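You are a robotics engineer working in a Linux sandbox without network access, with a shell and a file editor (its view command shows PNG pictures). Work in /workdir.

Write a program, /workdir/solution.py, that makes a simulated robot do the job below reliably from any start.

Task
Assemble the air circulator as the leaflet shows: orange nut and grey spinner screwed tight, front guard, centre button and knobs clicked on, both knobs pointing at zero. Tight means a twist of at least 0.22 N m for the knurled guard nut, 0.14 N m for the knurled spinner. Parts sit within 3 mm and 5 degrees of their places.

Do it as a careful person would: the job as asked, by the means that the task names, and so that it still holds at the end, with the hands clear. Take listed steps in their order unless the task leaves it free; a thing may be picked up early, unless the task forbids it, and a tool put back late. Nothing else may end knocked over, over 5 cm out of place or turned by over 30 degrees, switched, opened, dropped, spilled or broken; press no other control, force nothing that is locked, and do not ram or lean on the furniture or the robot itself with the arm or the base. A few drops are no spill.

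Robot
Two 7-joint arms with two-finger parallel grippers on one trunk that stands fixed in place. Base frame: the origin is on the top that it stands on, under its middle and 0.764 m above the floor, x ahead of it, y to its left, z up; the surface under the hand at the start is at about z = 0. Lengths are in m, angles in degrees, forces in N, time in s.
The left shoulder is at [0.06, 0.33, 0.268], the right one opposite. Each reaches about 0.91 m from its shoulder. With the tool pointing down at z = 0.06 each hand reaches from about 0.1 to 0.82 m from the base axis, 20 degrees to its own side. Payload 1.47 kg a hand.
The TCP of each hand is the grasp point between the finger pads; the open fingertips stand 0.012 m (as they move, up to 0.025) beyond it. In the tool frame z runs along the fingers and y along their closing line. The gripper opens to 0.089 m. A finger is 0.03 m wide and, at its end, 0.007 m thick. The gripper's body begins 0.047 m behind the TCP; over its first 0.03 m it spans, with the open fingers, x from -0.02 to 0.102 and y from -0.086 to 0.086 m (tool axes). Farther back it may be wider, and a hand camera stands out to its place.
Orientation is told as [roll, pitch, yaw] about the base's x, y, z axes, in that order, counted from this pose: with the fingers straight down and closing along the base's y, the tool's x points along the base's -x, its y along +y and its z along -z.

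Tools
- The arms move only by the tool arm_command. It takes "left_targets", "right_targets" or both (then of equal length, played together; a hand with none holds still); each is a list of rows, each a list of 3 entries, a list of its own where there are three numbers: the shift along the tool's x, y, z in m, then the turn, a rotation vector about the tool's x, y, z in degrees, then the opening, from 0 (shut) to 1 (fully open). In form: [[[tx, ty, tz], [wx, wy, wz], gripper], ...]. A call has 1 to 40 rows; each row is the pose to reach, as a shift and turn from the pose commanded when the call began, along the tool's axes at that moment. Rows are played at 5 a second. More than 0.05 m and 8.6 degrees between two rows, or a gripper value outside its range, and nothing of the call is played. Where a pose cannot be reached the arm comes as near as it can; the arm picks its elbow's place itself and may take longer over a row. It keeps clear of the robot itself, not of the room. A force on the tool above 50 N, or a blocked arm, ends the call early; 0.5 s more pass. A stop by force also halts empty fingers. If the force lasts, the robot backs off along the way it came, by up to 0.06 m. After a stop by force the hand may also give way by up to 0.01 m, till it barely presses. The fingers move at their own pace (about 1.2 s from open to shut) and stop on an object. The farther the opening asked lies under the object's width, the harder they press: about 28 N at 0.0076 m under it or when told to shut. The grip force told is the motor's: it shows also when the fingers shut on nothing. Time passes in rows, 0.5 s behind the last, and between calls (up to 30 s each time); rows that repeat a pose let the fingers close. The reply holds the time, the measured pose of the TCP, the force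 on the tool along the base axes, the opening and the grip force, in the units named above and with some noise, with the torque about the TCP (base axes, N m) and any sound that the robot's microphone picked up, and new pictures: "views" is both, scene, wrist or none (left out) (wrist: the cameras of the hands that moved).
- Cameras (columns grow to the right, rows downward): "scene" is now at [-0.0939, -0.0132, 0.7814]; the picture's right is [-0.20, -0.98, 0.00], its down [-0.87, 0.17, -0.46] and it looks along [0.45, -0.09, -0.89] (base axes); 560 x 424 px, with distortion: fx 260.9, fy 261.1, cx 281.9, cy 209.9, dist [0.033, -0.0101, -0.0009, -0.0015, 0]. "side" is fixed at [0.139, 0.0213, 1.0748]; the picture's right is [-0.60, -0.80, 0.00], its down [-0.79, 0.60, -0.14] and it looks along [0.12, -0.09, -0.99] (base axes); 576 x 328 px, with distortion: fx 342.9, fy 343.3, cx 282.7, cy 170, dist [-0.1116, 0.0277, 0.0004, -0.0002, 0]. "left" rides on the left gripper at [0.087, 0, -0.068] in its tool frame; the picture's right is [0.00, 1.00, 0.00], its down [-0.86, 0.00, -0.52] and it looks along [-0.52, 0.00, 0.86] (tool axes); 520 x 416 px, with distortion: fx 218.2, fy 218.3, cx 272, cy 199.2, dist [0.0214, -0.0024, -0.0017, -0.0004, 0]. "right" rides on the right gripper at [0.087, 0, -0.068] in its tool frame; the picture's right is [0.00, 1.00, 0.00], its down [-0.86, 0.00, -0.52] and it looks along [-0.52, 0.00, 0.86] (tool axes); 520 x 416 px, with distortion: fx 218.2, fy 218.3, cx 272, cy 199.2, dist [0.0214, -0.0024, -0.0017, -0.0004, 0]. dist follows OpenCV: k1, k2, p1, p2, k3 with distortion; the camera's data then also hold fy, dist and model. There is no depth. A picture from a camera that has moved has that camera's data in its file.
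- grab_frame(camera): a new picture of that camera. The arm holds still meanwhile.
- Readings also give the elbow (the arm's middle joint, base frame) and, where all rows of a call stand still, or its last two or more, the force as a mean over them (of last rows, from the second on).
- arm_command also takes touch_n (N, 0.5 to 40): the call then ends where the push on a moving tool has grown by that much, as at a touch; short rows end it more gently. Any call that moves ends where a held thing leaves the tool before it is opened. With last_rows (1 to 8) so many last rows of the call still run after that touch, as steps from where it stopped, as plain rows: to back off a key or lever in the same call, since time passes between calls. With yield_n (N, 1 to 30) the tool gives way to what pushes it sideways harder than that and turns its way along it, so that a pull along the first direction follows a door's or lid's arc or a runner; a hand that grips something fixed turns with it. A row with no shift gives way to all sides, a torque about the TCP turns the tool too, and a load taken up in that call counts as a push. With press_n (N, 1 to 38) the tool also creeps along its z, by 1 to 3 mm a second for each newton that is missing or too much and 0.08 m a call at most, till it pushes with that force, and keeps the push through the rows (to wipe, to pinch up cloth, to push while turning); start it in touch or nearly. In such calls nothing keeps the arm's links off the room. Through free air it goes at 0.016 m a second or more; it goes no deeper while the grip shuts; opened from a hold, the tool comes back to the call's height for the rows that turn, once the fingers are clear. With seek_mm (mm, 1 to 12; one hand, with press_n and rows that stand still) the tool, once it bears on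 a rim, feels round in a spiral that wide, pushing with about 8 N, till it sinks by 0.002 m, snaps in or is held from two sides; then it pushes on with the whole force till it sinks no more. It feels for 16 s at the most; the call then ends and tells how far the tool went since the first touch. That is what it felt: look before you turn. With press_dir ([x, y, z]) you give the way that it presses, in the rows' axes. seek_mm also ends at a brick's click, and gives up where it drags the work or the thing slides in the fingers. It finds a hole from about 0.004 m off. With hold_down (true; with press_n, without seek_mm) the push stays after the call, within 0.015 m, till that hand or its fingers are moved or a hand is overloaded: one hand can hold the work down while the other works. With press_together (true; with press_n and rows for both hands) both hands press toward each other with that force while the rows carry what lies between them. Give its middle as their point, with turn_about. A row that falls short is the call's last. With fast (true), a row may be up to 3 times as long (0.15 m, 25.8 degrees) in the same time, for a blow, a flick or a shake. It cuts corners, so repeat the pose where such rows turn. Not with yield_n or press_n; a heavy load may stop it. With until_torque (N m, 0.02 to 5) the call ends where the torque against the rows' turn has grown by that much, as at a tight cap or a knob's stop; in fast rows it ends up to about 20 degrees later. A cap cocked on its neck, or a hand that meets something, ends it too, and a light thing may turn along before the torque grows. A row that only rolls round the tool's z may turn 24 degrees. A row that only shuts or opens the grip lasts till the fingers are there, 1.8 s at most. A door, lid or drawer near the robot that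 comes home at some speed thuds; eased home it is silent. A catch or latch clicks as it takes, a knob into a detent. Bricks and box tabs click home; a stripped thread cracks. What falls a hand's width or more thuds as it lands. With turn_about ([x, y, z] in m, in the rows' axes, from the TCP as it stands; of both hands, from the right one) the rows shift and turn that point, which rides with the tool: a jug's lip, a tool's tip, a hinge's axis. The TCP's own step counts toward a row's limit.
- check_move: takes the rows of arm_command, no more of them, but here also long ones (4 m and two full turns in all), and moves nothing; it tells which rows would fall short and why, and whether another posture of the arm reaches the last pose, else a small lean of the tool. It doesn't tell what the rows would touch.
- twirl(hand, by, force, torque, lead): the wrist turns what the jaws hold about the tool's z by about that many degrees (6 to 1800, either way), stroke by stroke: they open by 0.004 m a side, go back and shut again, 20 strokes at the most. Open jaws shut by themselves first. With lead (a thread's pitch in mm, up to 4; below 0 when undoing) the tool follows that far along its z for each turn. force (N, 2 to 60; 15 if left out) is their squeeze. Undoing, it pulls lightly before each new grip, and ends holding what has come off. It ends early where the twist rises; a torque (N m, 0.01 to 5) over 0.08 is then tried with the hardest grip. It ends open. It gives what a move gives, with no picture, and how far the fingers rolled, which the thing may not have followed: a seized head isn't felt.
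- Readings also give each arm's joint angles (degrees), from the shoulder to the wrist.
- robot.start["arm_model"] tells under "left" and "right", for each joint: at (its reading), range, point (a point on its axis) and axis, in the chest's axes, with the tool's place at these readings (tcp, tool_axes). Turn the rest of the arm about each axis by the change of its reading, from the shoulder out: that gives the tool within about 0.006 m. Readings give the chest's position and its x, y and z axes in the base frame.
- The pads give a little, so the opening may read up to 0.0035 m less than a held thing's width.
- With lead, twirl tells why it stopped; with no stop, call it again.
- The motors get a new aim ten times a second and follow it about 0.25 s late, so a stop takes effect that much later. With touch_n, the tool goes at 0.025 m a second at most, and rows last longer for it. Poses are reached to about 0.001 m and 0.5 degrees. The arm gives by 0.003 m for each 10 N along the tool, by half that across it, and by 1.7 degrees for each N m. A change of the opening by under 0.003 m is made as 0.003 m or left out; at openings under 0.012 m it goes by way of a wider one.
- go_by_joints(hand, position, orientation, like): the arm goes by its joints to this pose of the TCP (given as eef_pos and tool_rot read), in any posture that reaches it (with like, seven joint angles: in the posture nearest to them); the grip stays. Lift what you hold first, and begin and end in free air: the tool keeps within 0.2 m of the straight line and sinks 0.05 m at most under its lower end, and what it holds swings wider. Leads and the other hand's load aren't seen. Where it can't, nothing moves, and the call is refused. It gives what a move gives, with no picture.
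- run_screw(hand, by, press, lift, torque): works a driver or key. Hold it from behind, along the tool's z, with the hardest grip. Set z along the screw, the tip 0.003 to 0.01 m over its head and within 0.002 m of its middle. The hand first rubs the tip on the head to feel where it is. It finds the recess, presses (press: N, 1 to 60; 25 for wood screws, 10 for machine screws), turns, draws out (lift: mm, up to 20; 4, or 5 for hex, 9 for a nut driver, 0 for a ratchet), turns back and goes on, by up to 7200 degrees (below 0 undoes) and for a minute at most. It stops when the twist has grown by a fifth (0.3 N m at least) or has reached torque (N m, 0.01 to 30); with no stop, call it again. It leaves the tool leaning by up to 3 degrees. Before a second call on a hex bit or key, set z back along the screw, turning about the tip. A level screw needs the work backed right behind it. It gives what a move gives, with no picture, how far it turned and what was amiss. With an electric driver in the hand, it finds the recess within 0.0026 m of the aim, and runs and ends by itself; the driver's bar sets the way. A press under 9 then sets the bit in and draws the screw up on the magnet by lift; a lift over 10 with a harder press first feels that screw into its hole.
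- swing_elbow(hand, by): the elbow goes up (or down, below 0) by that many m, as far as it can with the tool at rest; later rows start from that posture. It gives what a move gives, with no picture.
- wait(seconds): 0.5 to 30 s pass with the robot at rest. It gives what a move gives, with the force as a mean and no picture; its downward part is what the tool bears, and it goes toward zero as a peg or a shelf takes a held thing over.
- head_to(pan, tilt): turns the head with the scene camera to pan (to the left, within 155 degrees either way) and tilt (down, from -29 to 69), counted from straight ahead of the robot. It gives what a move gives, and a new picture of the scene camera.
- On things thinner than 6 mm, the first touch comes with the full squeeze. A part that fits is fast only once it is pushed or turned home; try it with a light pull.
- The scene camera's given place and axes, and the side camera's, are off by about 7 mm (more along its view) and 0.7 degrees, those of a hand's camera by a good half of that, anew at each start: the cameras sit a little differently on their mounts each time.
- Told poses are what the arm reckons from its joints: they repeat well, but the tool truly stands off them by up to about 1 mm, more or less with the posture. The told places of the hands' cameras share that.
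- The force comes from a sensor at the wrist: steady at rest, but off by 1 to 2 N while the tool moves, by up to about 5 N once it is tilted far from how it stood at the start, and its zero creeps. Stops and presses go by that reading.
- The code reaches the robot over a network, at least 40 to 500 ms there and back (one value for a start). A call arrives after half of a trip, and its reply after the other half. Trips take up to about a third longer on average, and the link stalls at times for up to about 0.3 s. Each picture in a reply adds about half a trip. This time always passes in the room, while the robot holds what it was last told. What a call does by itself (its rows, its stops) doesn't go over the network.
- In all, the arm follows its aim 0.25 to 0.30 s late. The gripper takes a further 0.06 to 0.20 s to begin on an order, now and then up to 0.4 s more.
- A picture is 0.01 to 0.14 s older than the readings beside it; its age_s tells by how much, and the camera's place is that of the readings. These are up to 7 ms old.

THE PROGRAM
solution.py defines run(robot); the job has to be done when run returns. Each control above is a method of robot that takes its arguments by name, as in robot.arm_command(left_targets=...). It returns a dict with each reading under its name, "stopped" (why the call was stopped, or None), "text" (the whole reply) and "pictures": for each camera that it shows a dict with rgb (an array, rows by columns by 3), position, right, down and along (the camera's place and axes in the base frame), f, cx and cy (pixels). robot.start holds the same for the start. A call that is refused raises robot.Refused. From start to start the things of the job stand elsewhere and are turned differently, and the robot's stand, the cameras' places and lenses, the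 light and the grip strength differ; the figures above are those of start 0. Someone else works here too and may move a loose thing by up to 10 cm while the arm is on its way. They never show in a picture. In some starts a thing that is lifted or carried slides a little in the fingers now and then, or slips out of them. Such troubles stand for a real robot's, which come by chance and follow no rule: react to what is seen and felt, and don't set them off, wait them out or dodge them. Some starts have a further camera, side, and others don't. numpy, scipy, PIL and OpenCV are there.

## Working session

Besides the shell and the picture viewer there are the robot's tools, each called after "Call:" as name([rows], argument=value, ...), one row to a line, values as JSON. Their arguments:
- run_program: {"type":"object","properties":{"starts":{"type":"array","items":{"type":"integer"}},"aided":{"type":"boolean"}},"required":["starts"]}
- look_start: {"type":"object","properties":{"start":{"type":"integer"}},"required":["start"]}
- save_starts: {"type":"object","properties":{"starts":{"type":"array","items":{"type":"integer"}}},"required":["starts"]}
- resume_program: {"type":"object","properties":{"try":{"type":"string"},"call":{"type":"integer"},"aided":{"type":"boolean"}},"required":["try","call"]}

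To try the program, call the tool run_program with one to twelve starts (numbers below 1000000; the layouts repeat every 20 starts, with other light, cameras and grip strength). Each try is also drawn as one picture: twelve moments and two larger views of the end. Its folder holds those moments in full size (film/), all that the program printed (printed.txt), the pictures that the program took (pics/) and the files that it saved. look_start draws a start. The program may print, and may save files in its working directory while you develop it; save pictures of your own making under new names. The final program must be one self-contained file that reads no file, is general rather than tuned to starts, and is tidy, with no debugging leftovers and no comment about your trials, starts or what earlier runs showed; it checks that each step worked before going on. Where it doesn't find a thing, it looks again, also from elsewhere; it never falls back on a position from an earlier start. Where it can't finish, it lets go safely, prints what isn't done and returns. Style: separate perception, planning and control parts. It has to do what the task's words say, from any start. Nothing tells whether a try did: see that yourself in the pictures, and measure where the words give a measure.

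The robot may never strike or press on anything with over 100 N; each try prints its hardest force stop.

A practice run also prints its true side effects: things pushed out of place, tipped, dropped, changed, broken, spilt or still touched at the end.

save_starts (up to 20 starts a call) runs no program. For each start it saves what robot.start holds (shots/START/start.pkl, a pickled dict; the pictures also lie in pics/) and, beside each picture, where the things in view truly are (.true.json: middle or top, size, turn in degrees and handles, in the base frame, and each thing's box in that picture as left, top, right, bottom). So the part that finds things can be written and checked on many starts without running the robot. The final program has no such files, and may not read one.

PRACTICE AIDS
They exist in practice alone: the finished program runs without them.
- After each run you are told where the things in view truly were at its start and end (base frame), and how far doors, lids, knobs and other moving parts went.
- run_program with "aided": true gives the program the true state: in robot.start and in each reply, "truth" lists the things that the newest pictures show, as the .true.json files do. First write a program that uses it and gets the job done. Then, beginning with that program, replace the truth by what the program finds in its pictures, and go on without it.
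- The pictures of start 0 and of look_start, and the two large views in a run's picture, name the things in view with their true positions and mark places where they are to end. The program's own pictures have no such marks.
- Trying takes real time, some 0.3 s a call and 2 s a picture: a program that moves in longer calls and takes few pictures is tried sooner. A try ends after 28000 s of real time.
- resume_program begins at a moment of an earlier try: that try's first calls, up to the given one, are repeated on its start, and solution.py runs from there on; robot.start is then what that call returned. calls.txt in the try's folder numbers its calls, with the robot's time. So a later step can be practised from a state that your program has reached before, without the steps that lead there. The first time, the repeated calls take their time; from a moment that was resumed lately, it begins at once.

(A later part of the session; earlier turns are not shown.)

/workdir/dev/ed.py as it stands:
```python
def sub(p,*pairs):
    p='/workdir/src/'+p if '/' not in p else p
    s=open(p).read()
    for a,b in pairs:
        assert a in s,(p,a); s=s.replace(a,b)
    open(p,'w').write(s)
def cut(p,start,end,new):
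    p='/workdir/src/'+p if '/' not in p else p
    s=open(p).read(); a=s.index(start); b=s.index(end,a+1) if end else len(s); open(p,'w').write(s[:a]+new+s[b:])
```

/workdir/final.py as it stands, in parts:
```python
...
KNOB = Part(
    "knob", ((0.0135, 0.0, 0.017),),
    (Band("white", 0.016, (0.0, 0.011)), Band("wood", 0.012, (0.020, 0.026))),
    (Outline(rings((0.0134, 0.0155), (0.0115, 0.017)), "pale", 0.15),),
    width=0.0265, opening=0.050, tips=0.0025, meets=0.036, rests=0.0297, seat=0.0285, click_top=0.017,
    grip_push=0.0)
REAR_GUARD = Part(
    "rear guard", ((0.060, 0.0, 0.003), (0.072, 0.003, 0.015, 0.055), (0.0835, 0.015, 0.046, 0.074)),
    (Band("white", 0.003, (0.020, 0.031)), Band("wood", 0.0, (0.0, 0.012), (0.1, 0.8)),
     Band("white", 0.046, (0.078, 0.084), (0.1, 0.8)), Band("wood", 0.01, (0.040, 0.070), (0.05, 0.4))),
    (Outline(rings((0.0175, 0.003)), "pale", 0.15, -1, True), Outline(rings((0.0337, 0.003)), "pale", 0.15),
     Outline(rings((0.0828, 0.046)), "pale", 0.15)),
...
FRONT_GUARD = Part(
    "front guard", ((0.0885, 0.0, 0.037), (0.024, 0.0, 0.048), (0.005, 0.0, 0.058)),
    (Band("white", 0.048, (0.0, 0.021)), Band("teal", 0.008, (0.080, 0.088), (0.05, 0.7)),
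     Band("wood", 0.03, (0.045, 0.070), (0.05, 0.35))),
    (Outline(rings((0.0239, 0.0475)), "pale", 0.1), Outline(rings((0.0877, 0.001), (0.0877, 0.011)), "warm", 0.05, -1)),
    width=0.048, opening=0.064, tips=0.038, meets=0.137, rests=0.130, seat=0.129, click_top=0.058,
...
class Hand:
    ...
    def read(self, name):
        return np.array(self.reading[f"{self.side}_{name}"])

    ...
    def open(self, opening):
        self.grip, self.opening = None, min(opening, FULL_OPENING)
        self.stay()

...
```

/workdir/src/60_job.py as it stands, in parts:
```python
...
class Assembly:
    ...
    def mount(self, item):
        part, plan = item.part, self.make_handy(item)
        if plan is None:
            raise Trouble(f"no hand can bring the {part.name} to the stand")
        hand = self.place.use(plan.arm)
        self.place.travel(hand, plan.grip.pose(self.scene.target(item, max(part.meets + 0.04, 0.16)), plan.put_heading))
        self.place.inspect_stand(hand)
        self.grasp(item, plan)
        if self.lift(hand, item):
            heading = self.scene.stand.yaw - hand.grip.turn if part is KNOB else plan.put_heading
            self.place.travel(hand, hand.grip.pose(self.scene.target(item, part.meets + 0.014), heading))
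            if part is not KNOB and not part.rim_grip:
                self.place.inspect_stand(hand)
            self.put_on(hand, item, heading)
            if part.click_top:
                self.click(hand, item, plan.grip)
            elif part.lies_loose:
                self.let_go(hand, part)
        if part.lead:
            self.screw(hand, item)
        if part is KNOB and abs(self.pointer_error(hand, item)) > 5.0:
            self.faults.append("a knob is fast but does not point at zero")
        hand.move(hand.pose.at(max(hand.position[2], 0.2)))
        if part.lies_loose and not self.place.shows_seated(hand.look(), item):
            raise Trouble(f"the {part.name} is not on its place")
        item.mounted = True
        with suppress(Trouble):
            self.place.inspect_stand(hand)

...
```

```bash
cd /workdir && python - <<'E'
exec(open('dev/ed.py').read())
sub('src/60_job.py',("if part is not KNOB and not part.rim_grip:","if part not in (KNOB, REAR_GUARD, FRONT_GUARD):"))
E
for s in 102 104 107 109 114 116 120 123 125; do echo "== $s"; grep -B2 'slipped out' runs/049_start$s/log.txt | grep -v '^--\|>>>' | cut -c1-215 | sed 's/F\[[^]]*\] Mz[-0-9.]* //; s/q3 [-0-9]*//'; done
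```

```text
== 102
1179.6 r front:mount.lift arm_co1  [ 0.3506 -0.2023  0.0821] h20.0 l-0.1 g0.0476 
1180.6 r front:mount.lift arm_co3  [ 0.3504 -0.2022  0.0863] h20.0 l-0.1 g0.0097  stopped in row 1 (right hand): the held thing left the tool; the commanded pose is now the measured one
== 104
 819.7 l rotor:mount.lift arm_co1  [0.2128 0.2476 0.0681] h-20.0 l19.1 g0.0387 
 820.5 l rotor:mount.lift arm_co3  [0.2141 0.2469 0.0728] h-20.0 l19.0 g0.0  stopped in row 1 (left hand): the held thing left the tool; the commanded pose is now the measured one
1121.7 r front:mount.lift arm_co1  [ 0.3587 -0.1875  0.0827] h30.1 l0.2 g0.0476 
1123.0 r front:mount.lift arm_co3  [ 0.3587 -0.1876  0.1421] h30.1 l-0.2 g0.0325  stopped in row 3 (right hand): the held thing left the tool; the commanded pose is now the measured one
1298.4 r front:mount.inspect_stand.travel go_by_  [0.3111 0.0827 0.2802] h88.7 l-0.1 g0.0473 
1300.6 r front:mount.inspect_stand.travel go_by_  [0.3111 0.0827 0.28  ] h30.4 l-0.1 g0.0216  stopped (right hand): the held thing left the tool; the commanded pose is now the measured o
== 107
 129.2 l knob:mount.travel go_by_  [0.2937 0.1696 0.1059] h19.7 l13.1 g0.0266 
 130.7 l knob:mount.travel go_by_  [0.2526 0.0754 0.1048] h19.3 l12.9 g0.0  stopped (left hand): the held thing left the tool; the commanded pose is now the measured one
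== 109
1623.5 r front:free.put_down.travel go_by_  [ 0.3433 -0.0257  0.2703] h-14.6 l-0.3 g0.0471 
1625.8 r front:free.put_down.travel go_by_  [ 0.3516 -0.1184  0.261 ] h2.6 l-0.3 g0.0207  heard: thud stopped (right hand): the held thing left the tool; the commanded pose is now the mea
== 114
 349.2 r spinner:put_down.travel go_by_  [ 0.2968 -0.1431  0.1066] h35.0 l6.7 g0.0296 
 351.0 r spinner:put_down.travel go_by_  [ 0.3885 -0.157   0.1005] h60.0 l6.7 g0.0  stopped (right hand): the held thing left the tool; the commanded pose is now the measured one
== 116
1055.0 r front:mount.lift arm_co1  [ 0.3461 -0.4971  0.0817] h-30.0 l-0.1 g0.0474 
1056.5 r front:mount.lift arm_co3  [ 0.347  -0.4972  0.1427] h-30.1 l0.0 g0.0282  stopped in row 3 (right hand): the held thing left the tool; the commanded pose is now the measured one
1202.3 r front:mount.travel go_by_  [ 0.3488 -0.3075  0.262 ] h3.4 l-0.1 g0.0467 
1203.9 r front:mount.travel go_by_  [ 0.3097 -0.2304  0.2617] h20.1 l-0.3 g0.023  stopped (right hand): the held thing left the tool; the commanded pose is now the measured one
== 120
1315.4 r front:free.put_down.travel go_by_  [ 0.3479 -0.1998  0.2706] h-35.5 l-0.3 g0.0472 
1317.5 r front:free.put_down.travel go_by_  [ 0.356  -0.2925  0.2606] h-23.1 l-0.1 g0.0196  heard: thud stopped (right hand): the held thing left the tool; the commanded pose is now the m
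1559.9 r front:free.put_down.travel go_by_  [ 0.3563 -0.2337  0.2654] h-29.5 l-0.2 g0.0468 
1562.1 r front:free.put_down.travel go_by_  [ 0.3478 -0.3524  0.2513] h-11.0 l-0.1 g0.0108  heard: thud stopped (right hand): the held thing left the tool; the commanded pose is now th
== 123
 669.0 l rotor:mount.travel go_by_  [0.35   0.1602 0.2298] h-40.0 l-0.3 g0.0387 
 670.7 l rotor:mount.travel go_by_  [0.4488 0.13   0.2305] h-29.9 l0.1 g0.0048  stopped (left hand): the held thing left the tool; the commanded pose is now the measured one
 952.0 l spinner:mount.lift arm_co1  [ 0.258  -0.0889  0.0507] h-59.8 l0.3 g0.0296 
 953.5 l spinner:mount.lift arm_co3  [ 0.2576 -0.089   0.1111] h-59.9 l0.2 g0.0  stopped in row 3 (left hand): the held thing left the tool; the commanded pose is now the measured one
1471.5 l spinner:free.put_down.travel go_by_  [ 0.2774 -0.0512  0.2201] h-60.1 l-0.4 g0.0291 
1473.3 l spinner:free.put_down.travel arm_co7  [ 0.2776 -0.0498  0.108 ] h-60.0 l-0.3 g0.0  heard: thud stopped in row 5 (left hand): the held thing left the tool; the commanded pose is
== 125
       look 077_front_grasp.pkl held est-true [ 0.1342  0.0393 -0.0019] tilt 0 yaw -3.6
 957.9 r front:mount.lift arm_co1  [ 0.39   -0.2251  0.0837] h20.0 l0.1 g0.0095  stopped in row 1 (right hand): the held thing left the tool; the commanded pose is now the measured one
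 992.6 r front:mount.lift arm_co3  [ 0.3903 -0.2263  0.1421] h20.2 l-0.1 g0.0475 
 994.0 r front:mount.travel arm_co4  [ 0.3905 -0.2262  0.2627] h20.2 l-0.0 g0.0328  heard: thud stopped in row 4 (right hand): the held thing left the tool; the commanded pose is now the 
1077.5 r front:mount.lift arm_co1  [ 0.3881 -0.2263  0.0823] h20.1 l0.1 g0.0473 
1078.3 r front:mount.lift arm_co3  [ 0.3885 -0.226   0.0958] h20.1 l-0.0 g0.0165  stopped in row 1 (right hand): the held thing left the tool; the commanded pose is now the measured one
1289.9 r front:free.put_down.travel go_by_  [ 0.3938 -0.0503  0.2705] h-19.1 l-0.1 g0.0473 
1291.5 r front:free.put_down.travel go_by_  [ 0.4018 -0.1415  0.261 ] h0.6 l-0.2 g0.0208  stopped (right hand): the held thing left the tool; the commanded pose is now the measured one
```

```bash
cd /workdir; wc -l src/*.py dev/hooks.py; cat mk.sh lg.sh
```

```text
   68 src/10_geometry.py
   43 src/15_gripper.py
  126 src/20_kit.py
   78 src/30_view.py
  120 src/31_search.py
   99 src/32_fit.py
   81 src/40_kinematics.py
  116 src/42_scene.py
  191 src/44_planner.py
  178 src/50_hand.py
  173 src/52_workplace.py
  293 src/60_job.py
   94 dev/hooks.py
 1660 total
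cat src/*.py > final.py; if [ "$1" = final ]; then cp final.py solution.py; else cat final.py dev/hooks.py > solution.py; fi; python -m py_compile solution.py && wc -l final.py
# usage: lg.sh START [pattern] ; latest log of that start
D=$(ls -d runs/*_start$1 | sort | tail -1); echo $D
if [ -n "$2" ]; then grep -nE "$2" $D/log.txt | cut -c1-${3:-200}; else cut -c1-200 $D/log.txt; fi
```

```bash
cd /workdir; cat src/10_geometry.py src/15_gripper.py src/20_kit.py src/30_view.py
```

```text
"""Assembles the air circulator: knobs, rear guard, nut, rotor, spinner, front guard, button.

The file has five parts: the kit's dimensions, perception, planning, control and the job itself.
Lengths are in metres, angles in degrees, forces in newtons; places are in the robot's base frame.
"""
from contextlib import suppress
from dataclasses import dataclass, replace
from functools import cached_property
from itertools import chain

import cv2
import numpy as np
from scipy import ndimage
from scipy.optimize import least_squares
from scipy.spatial.transform import Rotation

UP = np.array([0.0, 0.0, 1.0])
FINGERS_DOWN = np.diag([-1.0, 1.0, -1.0])   # the tool's axes at roll = pitch = yaw = 0


def wrap(angle):
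    return (angle + 180.0) % 360.0 - 180.0


def unit(angle):
    """The level unit vector with this bearing."""
    return np.array([np.cos(np.radians(angle)), np.sin(np.radians(angle)), 0.0])


def bearing(vector):
    return float(np.degrees(np.arctan2(vector[1], vector[0])))


def level_distance(a, b):
    return float(np.hypot(a[0] - b[0], a[1] - b[1]))


def at_height(point, z):
    return np.array([point[0], point[1], z], float)


def about_z(angle):
    return Rotation.from_euler("z", angle, degrees=True).as_matrix()


@dataclass(frozen=True)
class Pose:
    """A tool pose with a level closing line.

    heading is the bearing of the camera's side of the tool; lean tips the wrist toward that side.
    """
    position: np.ndarray
    heading: float
    lean: float = 0.0

    @cached_property
    def axes(self):
        tipped = Rotation.from_euler("y", -self.lean, degrees=True).as_matrix()
        return about_z(self.heading + 180.0) @ FINGERS_DOWN @ tipped

    def shifted(self, shift):
        return replace(self, position=self.position + shift)

    def at(self, z):
        return replace(self, position=at_height(self.position, z))

    def backed(self, distance):
        return self.shifted(-distance * self.axes[:, 2])


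# The gripper, in the tool frame.

FULL_OPENING = 0.089


def fingertip(opening):
    """How far the fingertips stand beyond the TCP; they swing on an arc as they shut."""
    return 0.055 * np.sqrt(1.0 - ((opening / 2 - 0.009) / 0.055) ** 2) - 0.030


# Blocks that enclose it, each as two end faces (z, x from, x to, y from, y to): the palm, the body,
# the box on its back, the camera and the camera's rod.
BODY_BLOCKS = [((-0.047, -0.022, 0.022, -0.046, 0.046), (-0.075, -0.036, 0.036, -0.050, 0.050)),
               ((-0.075, -0.032, 0.032, -0.052, 0.052), (-0.200, -0.040, 0.040, -0.052, 0.052)),
               ((-0.082, -0.059, -0.030, -0.018, 0.018), (-0.122, -0.059, -0.030, -0.018, 0.018)),
               ((-0.060, 0.076, 0.102, -0.015, 0.015), (-0.105, 0.076, 0.114, -0.015, 0.015)),
               ((-0.090, 0.070, 0.090, -0.007, 0.007), (-0.130, 0.035, 0.055, -0.007, 0.007))]


def finger_blocks(opening):
    """The blocks of the palm and the fingers, which are those that the hand's camera sees."""
    inner, tip = opening / 2, fingertip(opening)
    blocks = BODY_BLOCKS[:1]
    for side in (-1, 1):
        faces = [(z, -half, half, side * inner, side * (inner + thick)) for z, half, thick in
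                 ((tip, 0.015, 0.007), (tip - 0.030, 0.016, 0.013), (tip - 0.050, 0.017, 0.040),
                  (-0.076, 0.017, 0.043))]
        blocks += zip(faces, faces[1:])
    return blocks


def block_points(block, spacing=1.0):
    """Points on the skin of a block."""
    def steps(start, end):
        return np.linspace(start, end, int(abs(np.subtract(end, start)).max() / spacing) + 2)

    points = []
    for layer, (z, x0, x1, y0, y1) in enumerate(steps(*block)):
        points += [(x, y, z) for x in steps(x0, x1) for y in steps(y0, y1)
                   if layer == 0 or x in (x0, x1) or y in (y0, y1)]
    return np.array(points)


# ---------------------------------------------------------------------------------------------
# The kit. Each part's frame has its origin at the middle of its foot; the stand's lies under the
# shaft, with x pointing from the knobs to the motor, which is the way to the dials' zero.
# ---------------------------------------------------------------------------------------------

@dataclass(frozen=True)
class Outline:
    """A convex edge of a part; the channel is higher inside it (sense 1) or outside (sense -1)."""
    points: np.ndarray
    channel: str
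    contrast: float
    sense: float = 1.0
    hole: bool = False
    cover: np.ndarray = None    # corners of a body that may hide it

    def shifted(self, shift):
        return replace(self, points=self.points + shift)


@dataclass(frozen=True)
class Band:
    """A ring round a part's axis, and the shares of a colour there that count as none and as all."""
    colour: str
    z: float
    radii: tuple
    shares: tuple = (0.3, 1.0)


@dataclass(frozen=True, eq=False)
class Part:
    name: str
    body: tuple              # cylinders (radius, bottom, top, perhaps a bore) that enclose it
    bands: tuple
    outlines: tuple
    width: float = 0.0       # between the fingers
    opening: float = 0.0     # of the fingers as they come down
    tips: float = 0.0        # height of the fingertips over the foot in the grip
    rim_grip: float = 0.0    # from the axis to the grip, if it is taken by its wall
    meets: float = 0.0       # height of its foot over the stand's where the two can first touch,
    rests: float = 0.0       # where it rests when put on loosely,
    seat: float = 0.0        # and where it is home
    click_top: float = 0.0   # for a push fit: height of the face to push on
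    grip_push: float = 17.0  # and the hardest push that the grip on it bears
    lead: float = 0.0        # for a thread: its pitch in mm
    twist: float = 0.0       # and the torque to tighten it with, in N m

    @property
    def radius(self):
        return max(cylinder[0] for cylinder in self.body)

    @property
    def height(self):
        return max(cylinder[2] for cylinder in self.body)

    @property
    def lies_loose(self):
        return not self.lead and not self.click_top

    def hull(self):
        return np.vstack([rings((radius, bottom), (radius, top))[::4] for radius, bottom, top, *_ in self.body])


def rings(*profile):
    return np.array([r * unit(angle) + z * UP for r, z in profile for angle in range(0, 360, 5)])


def plate(back, front, side, corner, heights):
    centres = [(front - corner, side - corner), (back + corner, side - corner),
               (back + corner, corner - side), (front - corner, corner - side)]
    return np.array([at_height(centre, z) + corner * unit(90 * quarter + angle) for z in heights
                     for quarter, centre in enumerate(centres) for angle in range(0, 91, 10)])


BOARD_TOP, BOARD_HALF = 0.009, np.array([0.17, 0.38])
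STAND_BACK, STAND_FRONT, STAND_SIDE, STAND_DECK = -0.1312, 0.055, 0.064, 0.028
PINS = (np.array([-0.1071, 0.0311, 0.0]), np.array([-0.1071, -0.0311, 0.0]))

STAND = Part(
    "stand", ((0.042, 0.0, 0.090), (0.0165, 0.090, 0.108), (0.005, 0.108, 0.146)),
    (Band("white", 0.107, (0.006, 0.014), (0.2, 0.9)), Band("teal", 0.09, (0.026, 0.036), (0.4, 1.0))),
    (Outline(plate(STAND_BACK, STAND_FRONT, STAND_SIDE, 0.023, (0.0238, 0.0128)), "cool", 0.08),
     Outline(rings((0.016, 0.1063), (0.0163, 0.090)), "red", 0.08)))
KNOB = Part(
    "knob", ((0.0135, 0.0, 0.017),),
    (Band("white", 0.016, (0.0, 0.011)), Band("wood", 0.012, (0.020, 0.026))),
    (Outline(rings((0.0134, 0.0155), (0.0115, 0.017)), "pale", 0.15),),
    width=0.0265, opening=0.050, tips=0.0025, meets=0.036, rests=0.0297, seat=0.0285, click_top=0.017,
    grip_push=0.0)
REAR_GUARD = Part(
    "rear guard", ((0.060, 0.0, 0.003), (0.072, 0.003, 0.015, 0.055), (0.0835, 0.015, 0.046, 0.074)),
    (Band("white", 0.003, (0.020, 0.031)), Band("wood", 0.0, (0.0, 0.012), (0.1, 0.8)),
     Band("white", 0.046, (0.078, 0.084), (0.1, 0.8)), Band("wood", 0.01, (0.040, 0.070), (0.05, 0.4))),
    (Outline(rings((0.0175, 0.003)), "pale", 0.15, -1, True), Outline(rings((0.0337, 0.003)), "pale", 0.15),
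     Outline(rings((0.0828, 0.046)), "pale", 0.15)),
    width=0.0045, opening=0.030, tips=0.035, rim_grip=0.081, meets=0.146, rests=0.090, seat=0.090)
NUT = Part(
    "guard nut", ((0.026, 0.0, 0.012),),
    (Band("orange", 0.012, (0.018, 0.025), (0.2, 1.0)), Band("orange", 0.012, (0.0, 0.010), (0.8, 0.0)),
     Band("orange", 0.012, (0.034, 0.040), (0.6, 0.0))),
    (Outline(rings((0.026, 0.012)), "warm", 0.05), Outline(rings((0.0168, 0.012)), "warm", 0.05, -1, True)),
    width=0.052, opening=0.072, tips=0.002, meets=0.146, rests=0.100, seat=0.093, lead=1.2, twist=0.33)
ROTOR = Part(
    "rotor", ((0.067, 0.0, 0.019), (0.020, 0.0, 0.026)),
    (Band("blue", 0.026, (0.007, 0.019), (0.2, 1.0)), Band("blue", 0.015, (0.030, 0.055), (0.2, 0.7)),
     Band("blue", 0.015, (0.070, 0.082), (0.4, 0.0))),
    (Outline(rings((0.004, 0.026)), "pale", 0.15, -1, True), Outline(rings((0.0197, 0.026)), "pale", 0.08)),
    width=0.040, opening=0.060, tips=0.020, meets=0.146, rests=0.109, seat=0.109)
SPINNER = Part(
    "spinner", ((0.015, 0.0, 0.020),),
    (Band("dark", 0.015, (0.0, 0.011)), Band("wood", 0.010, (0.022, 0.028))),
    (Outline(rings((0.015, 0.001), (0.0151, 0.012), (0.011, 0.0172), (0.005, 0.0195)), "red", 0.04, -1),),
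    width=0.0297, opening=0.055, tips=0.0055, meets=0.146, rests=0.140, seat=0.135, lead=1.0, twist=0.20)
FRONT_GUARD = Part(
    "front guard", ((0.0885, 0.0, 0.037), (0.024, 0.0, 0.048), (0.005, 0.0, 0.058)),
    (Band("white", 0.048, (0.0, 0.021)), Band("teal", 0.008, (0.080, 0.088), (0.05, 0.7)),
     Band("wood", 0.03, (0.045, 0.070), (0.05, 0.35))),
    (Outline(rings((0.0239, 0.0475)), "pale", 0.1), Outline(rings((0.0877, 0.001), (0.0877, 0.011)), "warm", 0.05, -1)),
    width=0.048, opening=0.064, tips=0.038, meets=0.137, rests=0.130, seat=0.129, click_top=0.058,
    grip_push=38.0)
BUTTON = Part(
    "centre button", ((0.019, 0.0, 0.015),),
    (Band("orange", 0.011, (0.0, 0.015)), Band("orange", 0.011, (0.026, 0.032), (0.5, 0.0))),
    (Outline(rings((0.0191, 0.0098), (0.011, 0.0135)), "warm", 0.05),),
    width=0.0375, opening=0.060, tips=0.0025, meets=0.187, rests=0.1795, seat=0.178, click_top=0.015)


# ---------------------------------------------------------------------------------------------
# Perception
# ---------------------------------------------------------------------------------------------

def ramp(values, low, high):
    return np.clip((values - low) / (high - low), 0.0, 1.0)


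class View:
    """A picture with its camera; colours are taken relative to the wood of the kit's board."""

    def __init__(self, picture, mount=np.zeros(6), wood=None):
        self.picture = picture
        self.rgb = picture["rgb"].astype(np.float32) + 1.0
        self.told_axes = Rotation.from_matrix(
            np.array([picture["right"], picture["down"], picture["along"]]).T).as_matrix()
        self.remount(mount)
        self.wood = self.wood_colour(wood)
        self.clear = np.ones(self.rgb.shape[:2], np.float32)
        self.maps = {}

    def remount(self, mount):
        """Corrects the told place of the camera by a shift and a turn along its own axes."""
        self.origin = np.array(self.picture["position"]) + self.told_axes @ mount[:3]
        self.axes = self.told_axes @ Rotation.from_rotvec(mount[3:]).as_matrix()

    def wood_colour(self, known):
        pixels = cv2.blur(self.rgb, (3, 3))[::3, ::3].reshape(-1, 3)
        tint = np.log(pixels[:, [0, 2]] / pixels[:, [1]])
        woody = (np.abs(tint - (0.22, -0.45)) < (0.2, 0.22)).all(1) & (pixels[:, 1] > 40)
        if woody.mean() < 0.02:
            return np.array([130.0, 105.0, 70.0], np.float32) if known is None else known
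        for _ in range(2):
            woody = (np.abs(tint - np.median(tint[woody], 0)) < 0.07).all(1) & (pixels[:, 1] > 40)
        return np.median(pixels[woody], 0)

    def hide(self, points):
        """Marks what lies behind the convex body with these corners as unseen."""
        corners = cv2.convexHull(self.project(points).round().astype(np.int32))
        cv2.fillConvexPoly(self.clear, corners, 0.0)
        cv2.polylines(self.clear, [corners], True, 0.0, 7)

    def project(self, points):
        local = (points - self.origin) @ self.axes
        depth = np.maximum(local[..., 2], 1e-3)
        x, y = np.clip(local[..., 0] / depth, -2, 2), np.clip(local[..., 1] / depth, -2, 2)
        k1, k2, p1, p2, k3 = self.picture["dist"]
        r2 = x * x + y * y
        scale = 1 + r2 * (k1 + r2 * (k2 + r2 * k3))
        column = x * scale + 2 * p1 * x * y + p2 * (r2 + 2 * x * x)
        row = y * scale + p1 * (r2 + 2 * y * y) + 2 * p2 * x * y
        return np.stack([self.picture["f"] * column + self.picture["cx"],
                         self.picture["fy"] * row + self.picture["cy"]], -1)

    def pixel_size(self, point):
        return float((point - self.origin) @ self.axes[:, 2]) / self.picture["f"]

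    def map(self, name):
        """A colour class (0 to 1), or a contrast that is linear in the colours."""
        if not self.maps:
            red, green, blue = np.moveaxis(cv2.GaussianBlur(self.rgb, (0, 0), 0.6) / self.wood, 2, 0)
            u, v, light = np.log(red / green) + 0.22, np.log(blue / green) - 0.33, np.log(green)
            grey = ramp(np.hypot(u, v), 0.24, 0.14)
            self.maps = {
                "wood": ramp(np.hypot(u - 0.22, v + 0.33), 0.24, 0.14),
                "teal": ramp(u, -0.15, -0.3) * ramp(v, 0.3, 0.18),
                "blue": ramp(v, 0.12, 0.25) * ramp(u, 0.1, 0.0),
                "orange": ramp(u + 0.3 * v, 0.2, 0.3) * ramp(v, -0.03, -0.12),
                "white": grey * ramp(light, -0.05, 0.2),
                "dark": grey * ramp(light, 0.15, -0.1),
                "red": red, "light": green, "pale": blue, "cool": blue - red, "warm": 1.5 * red - green,
            }
        return self.maps[name]

    def sample(self, image, pixels, outside=0.0):
        return ndimage.map_coordinates(image, [pixels[..., 1], pixels[..., 0]], order=1, cval=outside)
```

```bash
cd /workdir; cat src/31_search.py src/32_fit.py
```

```text
@dataclass(frozen=True)
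class Place:
    """Where a thing is: the middle of its foot, its bearing, and its tilt toward that bearing."""
    position: np.ndarray
    yaw: float = 0.0
    tilt: float = 0.0
    quality: float = 0.0    # how well it was seen, 0 to 1

    @cached_property
    def axes(self):
        return Rotation.from_euler("yz", [self.tilt, self.yaw], degrees=True).as_matrix()

    def to_base(self, points):
        return self.position + points @ self.axes.T

    def to_local(self, points):
        return (points - self.position) @ self.axes

    def moved(self, change):
        """Shifted along its own axes, then turned and tilted."""
        return Place(self.to_base(change[:3]), self.yaw + change[3], self.tilt + change[4])


@dataclass(frozen=True)
class Area:
    """A level rectangle."""
    place: Place
    half: np.ndarray

    def grown(self, margin):
        return replace(self, half=self.half + margin)

    def grid(self, cell):
        x, y = (np.arange(-half, half + cell / 2, cell) for half in self.half)
        return self.place.to_base(np.stack(np.meshgrid(x, y, [0.0], indexing="ij"), -1)[:, :, 0])

    def inset(self, points):
        """How far inside the border the points lie."""
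        return np.min(self.half - np.abs(self.place.to_local(points)[..., :2]), -1)


def around(point, half):
    return Area(Place(np.asarray(point, float)), np.array([half, half]))


def find_board(views):
    """The kit's board, as the largest patch of its wood on the table; its x points away from the robot."""
    cell = 0.004
    grid = Area(Place(np.array([0.42, 0.0, BOARD_TOP])), np.array([0.40, 0.85])).grid(cell)
    wood = np.max([view.sample(view.map("wood") * view.clear, view.project(grid)) for view in views], 0)
    patches, count = ndimage.label(ndimage.binary_opening(wood > 0.5, iterations=2))
    if count == 0:
        return None
    largest = patches == np.argmax(np.bincount(patches[patches > 0]))
    middle, size, yaw = cv2.minAreaRect(grid[largest][:, :2].astype(np.float32))
    if size[0] > size[1]:
        size, yaw = size[::-1], yaw + 90.0
    if min(size) < 0.2:
        return None
    return Area(Place(at_height(middle, BOARD_TOP), wrap(2 * yaw) / 2), np.array(size) / 2)


def likeness(view, bands, grid, cell):
    """How well the colours round each point of the grid match a part standing there (0 to 1)."""
    score = np.ones(grid.shape[:2])
    for band in bands:
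        pixels = view.project(grid + band.z * UP)
        ticks = np.arange(-int(band.radii[1] / cell) - 1, int(band.radii[1] / cell) + 2) * cell
        radius = np.hypot(*np.meshgrid(ticks, ticks))
        ring = ramp(band.radii[1] - radius, -cell / 2, cell / 2) * ramp(radius - band.radii[0], -cell, 0.0)
        ring = (ring / ring.sum()).astype(np.float32)
        seen, colour = (cv2.filter2D(view.sample(image, pixels), -1, ring, borderType=cv2.BORDER_CONSTANT)
                        for image in (view.clear, view.map(band.colour) * view.clear))
        score *= ramp(colour / np.maximum(seen, 0.1), *band.shares) * ramp(seen, 0.3, 0.7)
    return score ** (1.0 / len(bands))


def search(views, part, area, count=1, least=0.5):
    """The best places, at most count, for this part in an area."""
    cell = 0.002
    grid = area.grown(max(band.radii[1] for band in part.bands)).grid(cell)
    score = np.max([likeness(view, part.bands, grid, cell) for view in views], 0) * (area.inset(grid) >= 0)
    places = []
    while len(places) < count and score.max() >= least:
        peak = np.unravel_index(score.argmax(), score.shape)
        near = np.linalg.norm(grid - grid[peak], axis=2) < 1.8 * part.radius
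        top = near & (score > 0.97 * score[peak])
        places.append(Place(grid[top].mean(0), quality=float(score[peak])))
        score[near] = 0.0
    return places


def stand_bearing(views, position):
    """The stand's yaw: the one that lays its foot on teal."""
    deck = np.array([(x, y, STAND_DECK) for x in np.linspace(STAND_BACK + 0.008, -0.05, 8)
                     for y in np.linspace(0.008 - STAND_SIDE, STAND_SIDE - 0.008, 10)])
    yaws = np.arange(-180.0, 180.0, 1.5)
    points = np.array([Place(position, yaw).to_base(deck) for yaw in yaws])
    score = sum(view.sample(view.map("teal"), view.project(points)).mean(1) for view in views)
    return float(yaws[ndimage.gaussian_filter1d(score, 3.0, mode="wrap").argmax()])


def pointer_bearing(view, position):
    """The bearing of the dark line on a knob's top, or None where none shows."""
    top = position + KNOB.height * UP
    face = around(top, 0.012).grid(0.0002)
    light = view.sample(view.map("light"), view.project(face))
    radius = np.linalg.norm(face - top, axis=2)
    darkness = (1.0 - light / np.median(light[radius < 0.009])) * (radius < 0.0112)
    inner = darkness * (radius < 0.008)
    if inner.max() < 0.2:
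        return None
    blobs, _ = ndimage.label(darkness > 0.45 * inner.max())
    line = blobs == blobs.flat[inner.argmax()]
    points, weights = (face[line] - top)[:, :2], darkness[line] - 0.4 * inner.max()
    outward = bearing(np.average(points, 0, weights))
    along = bearing(np.linalg.eigh(np.cov(points.T, aweights=weights))[1][:, 1])
    return outward + wrap(2 * (along - outward)) / 2


def contour(view, outline, place, count=60):
    """Points of the thing that lie on this outline in the picture, and their outward normals."""
    pixels = view.project(place.to_base(outline.points))
    hull = cv2.convexHull(pixels.astype(np.float32), returnPoints=False)[:, 0]
    loop = np.append(hull, hull[0])
    run = np.append(0.0, np.cumsum(np.linalg.norm(np.diff(pixels[loop], axis=0), axis=1)))
    count = int(np.clip(run[-1] / 2.5, 12, 2 * count))
    stops = np.linspace(0.0, run[-1], count, endpoint=False)
    points = np.stack([np.interp(stops, run, axis) for axis in outline.points[loop].T], 1)
    pixels = view.project(place.to_base(points))
    along = np.roll(pixels, -1, 0) - np.roll(pixels, 1, 0)
    normals = along[:, ::-1] * (1, -1) / np.maximum(np.linalg.norm(along, axis=1, keepdims=True), 1e-9)
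    return points, pixels, normals * np.sign(np.sum(normals * (pixels - pixels.mean(0))))


def trace(view, outline, place, reach):
    """Finds the edge near each point of an outline: the points, pixels, normals and the count looked at."""
    points, pixels, normals = contour(view, outline, place)
    offsets = np.arange(-reach - 2.0, reach + 2.01, 0.25)
    lines = pixels[:, None] + offsets[:, None] * normals[:, None]
    seen = view.sample(view.clear, lines).min(1) > 0.99
    if outline.cover is not None:
        cover = cv2.convexHull(view.project(place.to_base(outline.cover)).astype(np.float32))
        seen &= [cv2.pointPolygonTest(cover, pixel.tolist(), True) < -3.0 for pixel in pixels]
    profiles = outline.sense * view.sample(view.map(outline.channel), lines)
    fall = -4.0 * ndimage.gaussian_filter1d(profiles, 2.0, axis=1, order=1, mode="nearest")
    peaks = (fall > np.roll(fall, 1, 1)) & (fall >= np.roll(fall, -1, 1)) & (np.abs(offsets) <= reach)
    merit = np.where(peaks, fall, 0.0) * (1.0 - 0.5 * (offsets / reach) ** 2).clip(0.0)
    best = merit.argmax(1).clip(1, len(offsets) - 2)
    before, peak, after = (fall[np.arange(len(best)), best + k] for k in (-1, 0, 1))
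    shift = offsets[best] + 0.125 * (before - after) / np.minimum(before - 2 * peak + after, -1e-9)
    found = seen & (merit.max(1) > 0.0) & (peak > outline.contrast)
    return points[found], (pixels + shift[:, None] * normals)[found], normals[found], int(seen.sum())


def misses(view, place, edges):
    points, pixels, normals, _ = edges
    return np.sum(normals * (view.project(place.to_base(points)) - pixels), 1)


def pull_in(view, outlines, place, radius):
    """Shifts a place, by up to radius, to where the outlines lie best on edges of the picture."""
    step = max(view.pixel_size(place.position), radius / 70)
    ticks = np.arange(-radius, radius + step / 2, step)
    shifts = np.stack(np.meshgrid(ticks, ticks, [0.0]), -1).reshape(-1, 3)
    score = np.zeros(len(shifts))
    for outline in outlines:
        points, _, normals = contour(view, outline, place, 24)
        pixels = view.project(place.to_base(points) + shifts[:, None])
        image = view.map(outline.channel)
        fall = outline.sense * (view.sample(image, pixels - 1.2 * normals) - view.sample(image, pixels + 1.2 * normals))
        score += np.mean(np.tanh(fall / (6 * outline.contrast)) * view.sample(view.clear, pixels), 1)
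    return replace(place, position=place.position + shifts[score.argmax()])


def fit(views, outlines, place, level=0.02, height=1e-5, yaw=1e-3, tilt=1e-3, mount=None):
    """Refines a place to the edges in these views; level to tilt say how far it may be off.

    With a mount, the camera's place on the hand is refined too, and that array is changed.
    """
    free = np.hstack([level * np.ones(2), height, yaw, tilt, [] if mount is None else [0.004] * 3 + [0.007] * 3])
    state = np.zeros(len(free))

    def apply(state):
        if mount is not None:
            mount[:] = state[5:] * free[5:]
            for view in views:
                view.remount(mount)
        return place.moved(state[:5] * free[:5])

    def errors(state):
        moved = apply(state)
        return np.concatenate([misses(view, moved, edges) for view, edges in traced] + [0.5 * state])

    if mount is not None:
        state[5:] = mount / free[5:]
    for reach in (3.0, 2.0, 1.5) if mount is None else (9.0, 6.0, 3.0, 2.0, 1.5):
        moved = apply(state)
        traced = [(view, trace(view, outline, moved, reach)) for view in views for outline in outlines]
        state = least_squares(errors, state, loss="cauchy", f_scale=0.3 * reach, max_nfev=12).x
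    tolerance = max(0.8, 0.0006 / views[0].pixel_size(place.position))
    hits = np.sum(np.abs(errors(state)[:-len(state)]) < tolerance)
    looked = sum(edges[3] for _, edges in traced)
    return replace(apply(state), quality=float(hits / max(looked, 20)))


def recognise(view, part, area, count=1, height=1e-5):
    """Places in an area where both the colours and the outlines of this part show."""
    found = []
    for guess in search([view], part, area, count + 2, least=0.65):
        if part is STAND:
            guess = replace(guess, yaw=stand_bearing([view], guess.position))
        place = fit([view], part.outlines, pull_in(view, part.outlines, guess, 0.008),
                    height=height, yaw=3.0 if part is STAND else 1e-3)
        if place.quality > 0.5:
            found.append(replace(place, quality=place.quality * guess.quality))
    return sorted(found, key=lambda place: -place.quality)[:count]
```

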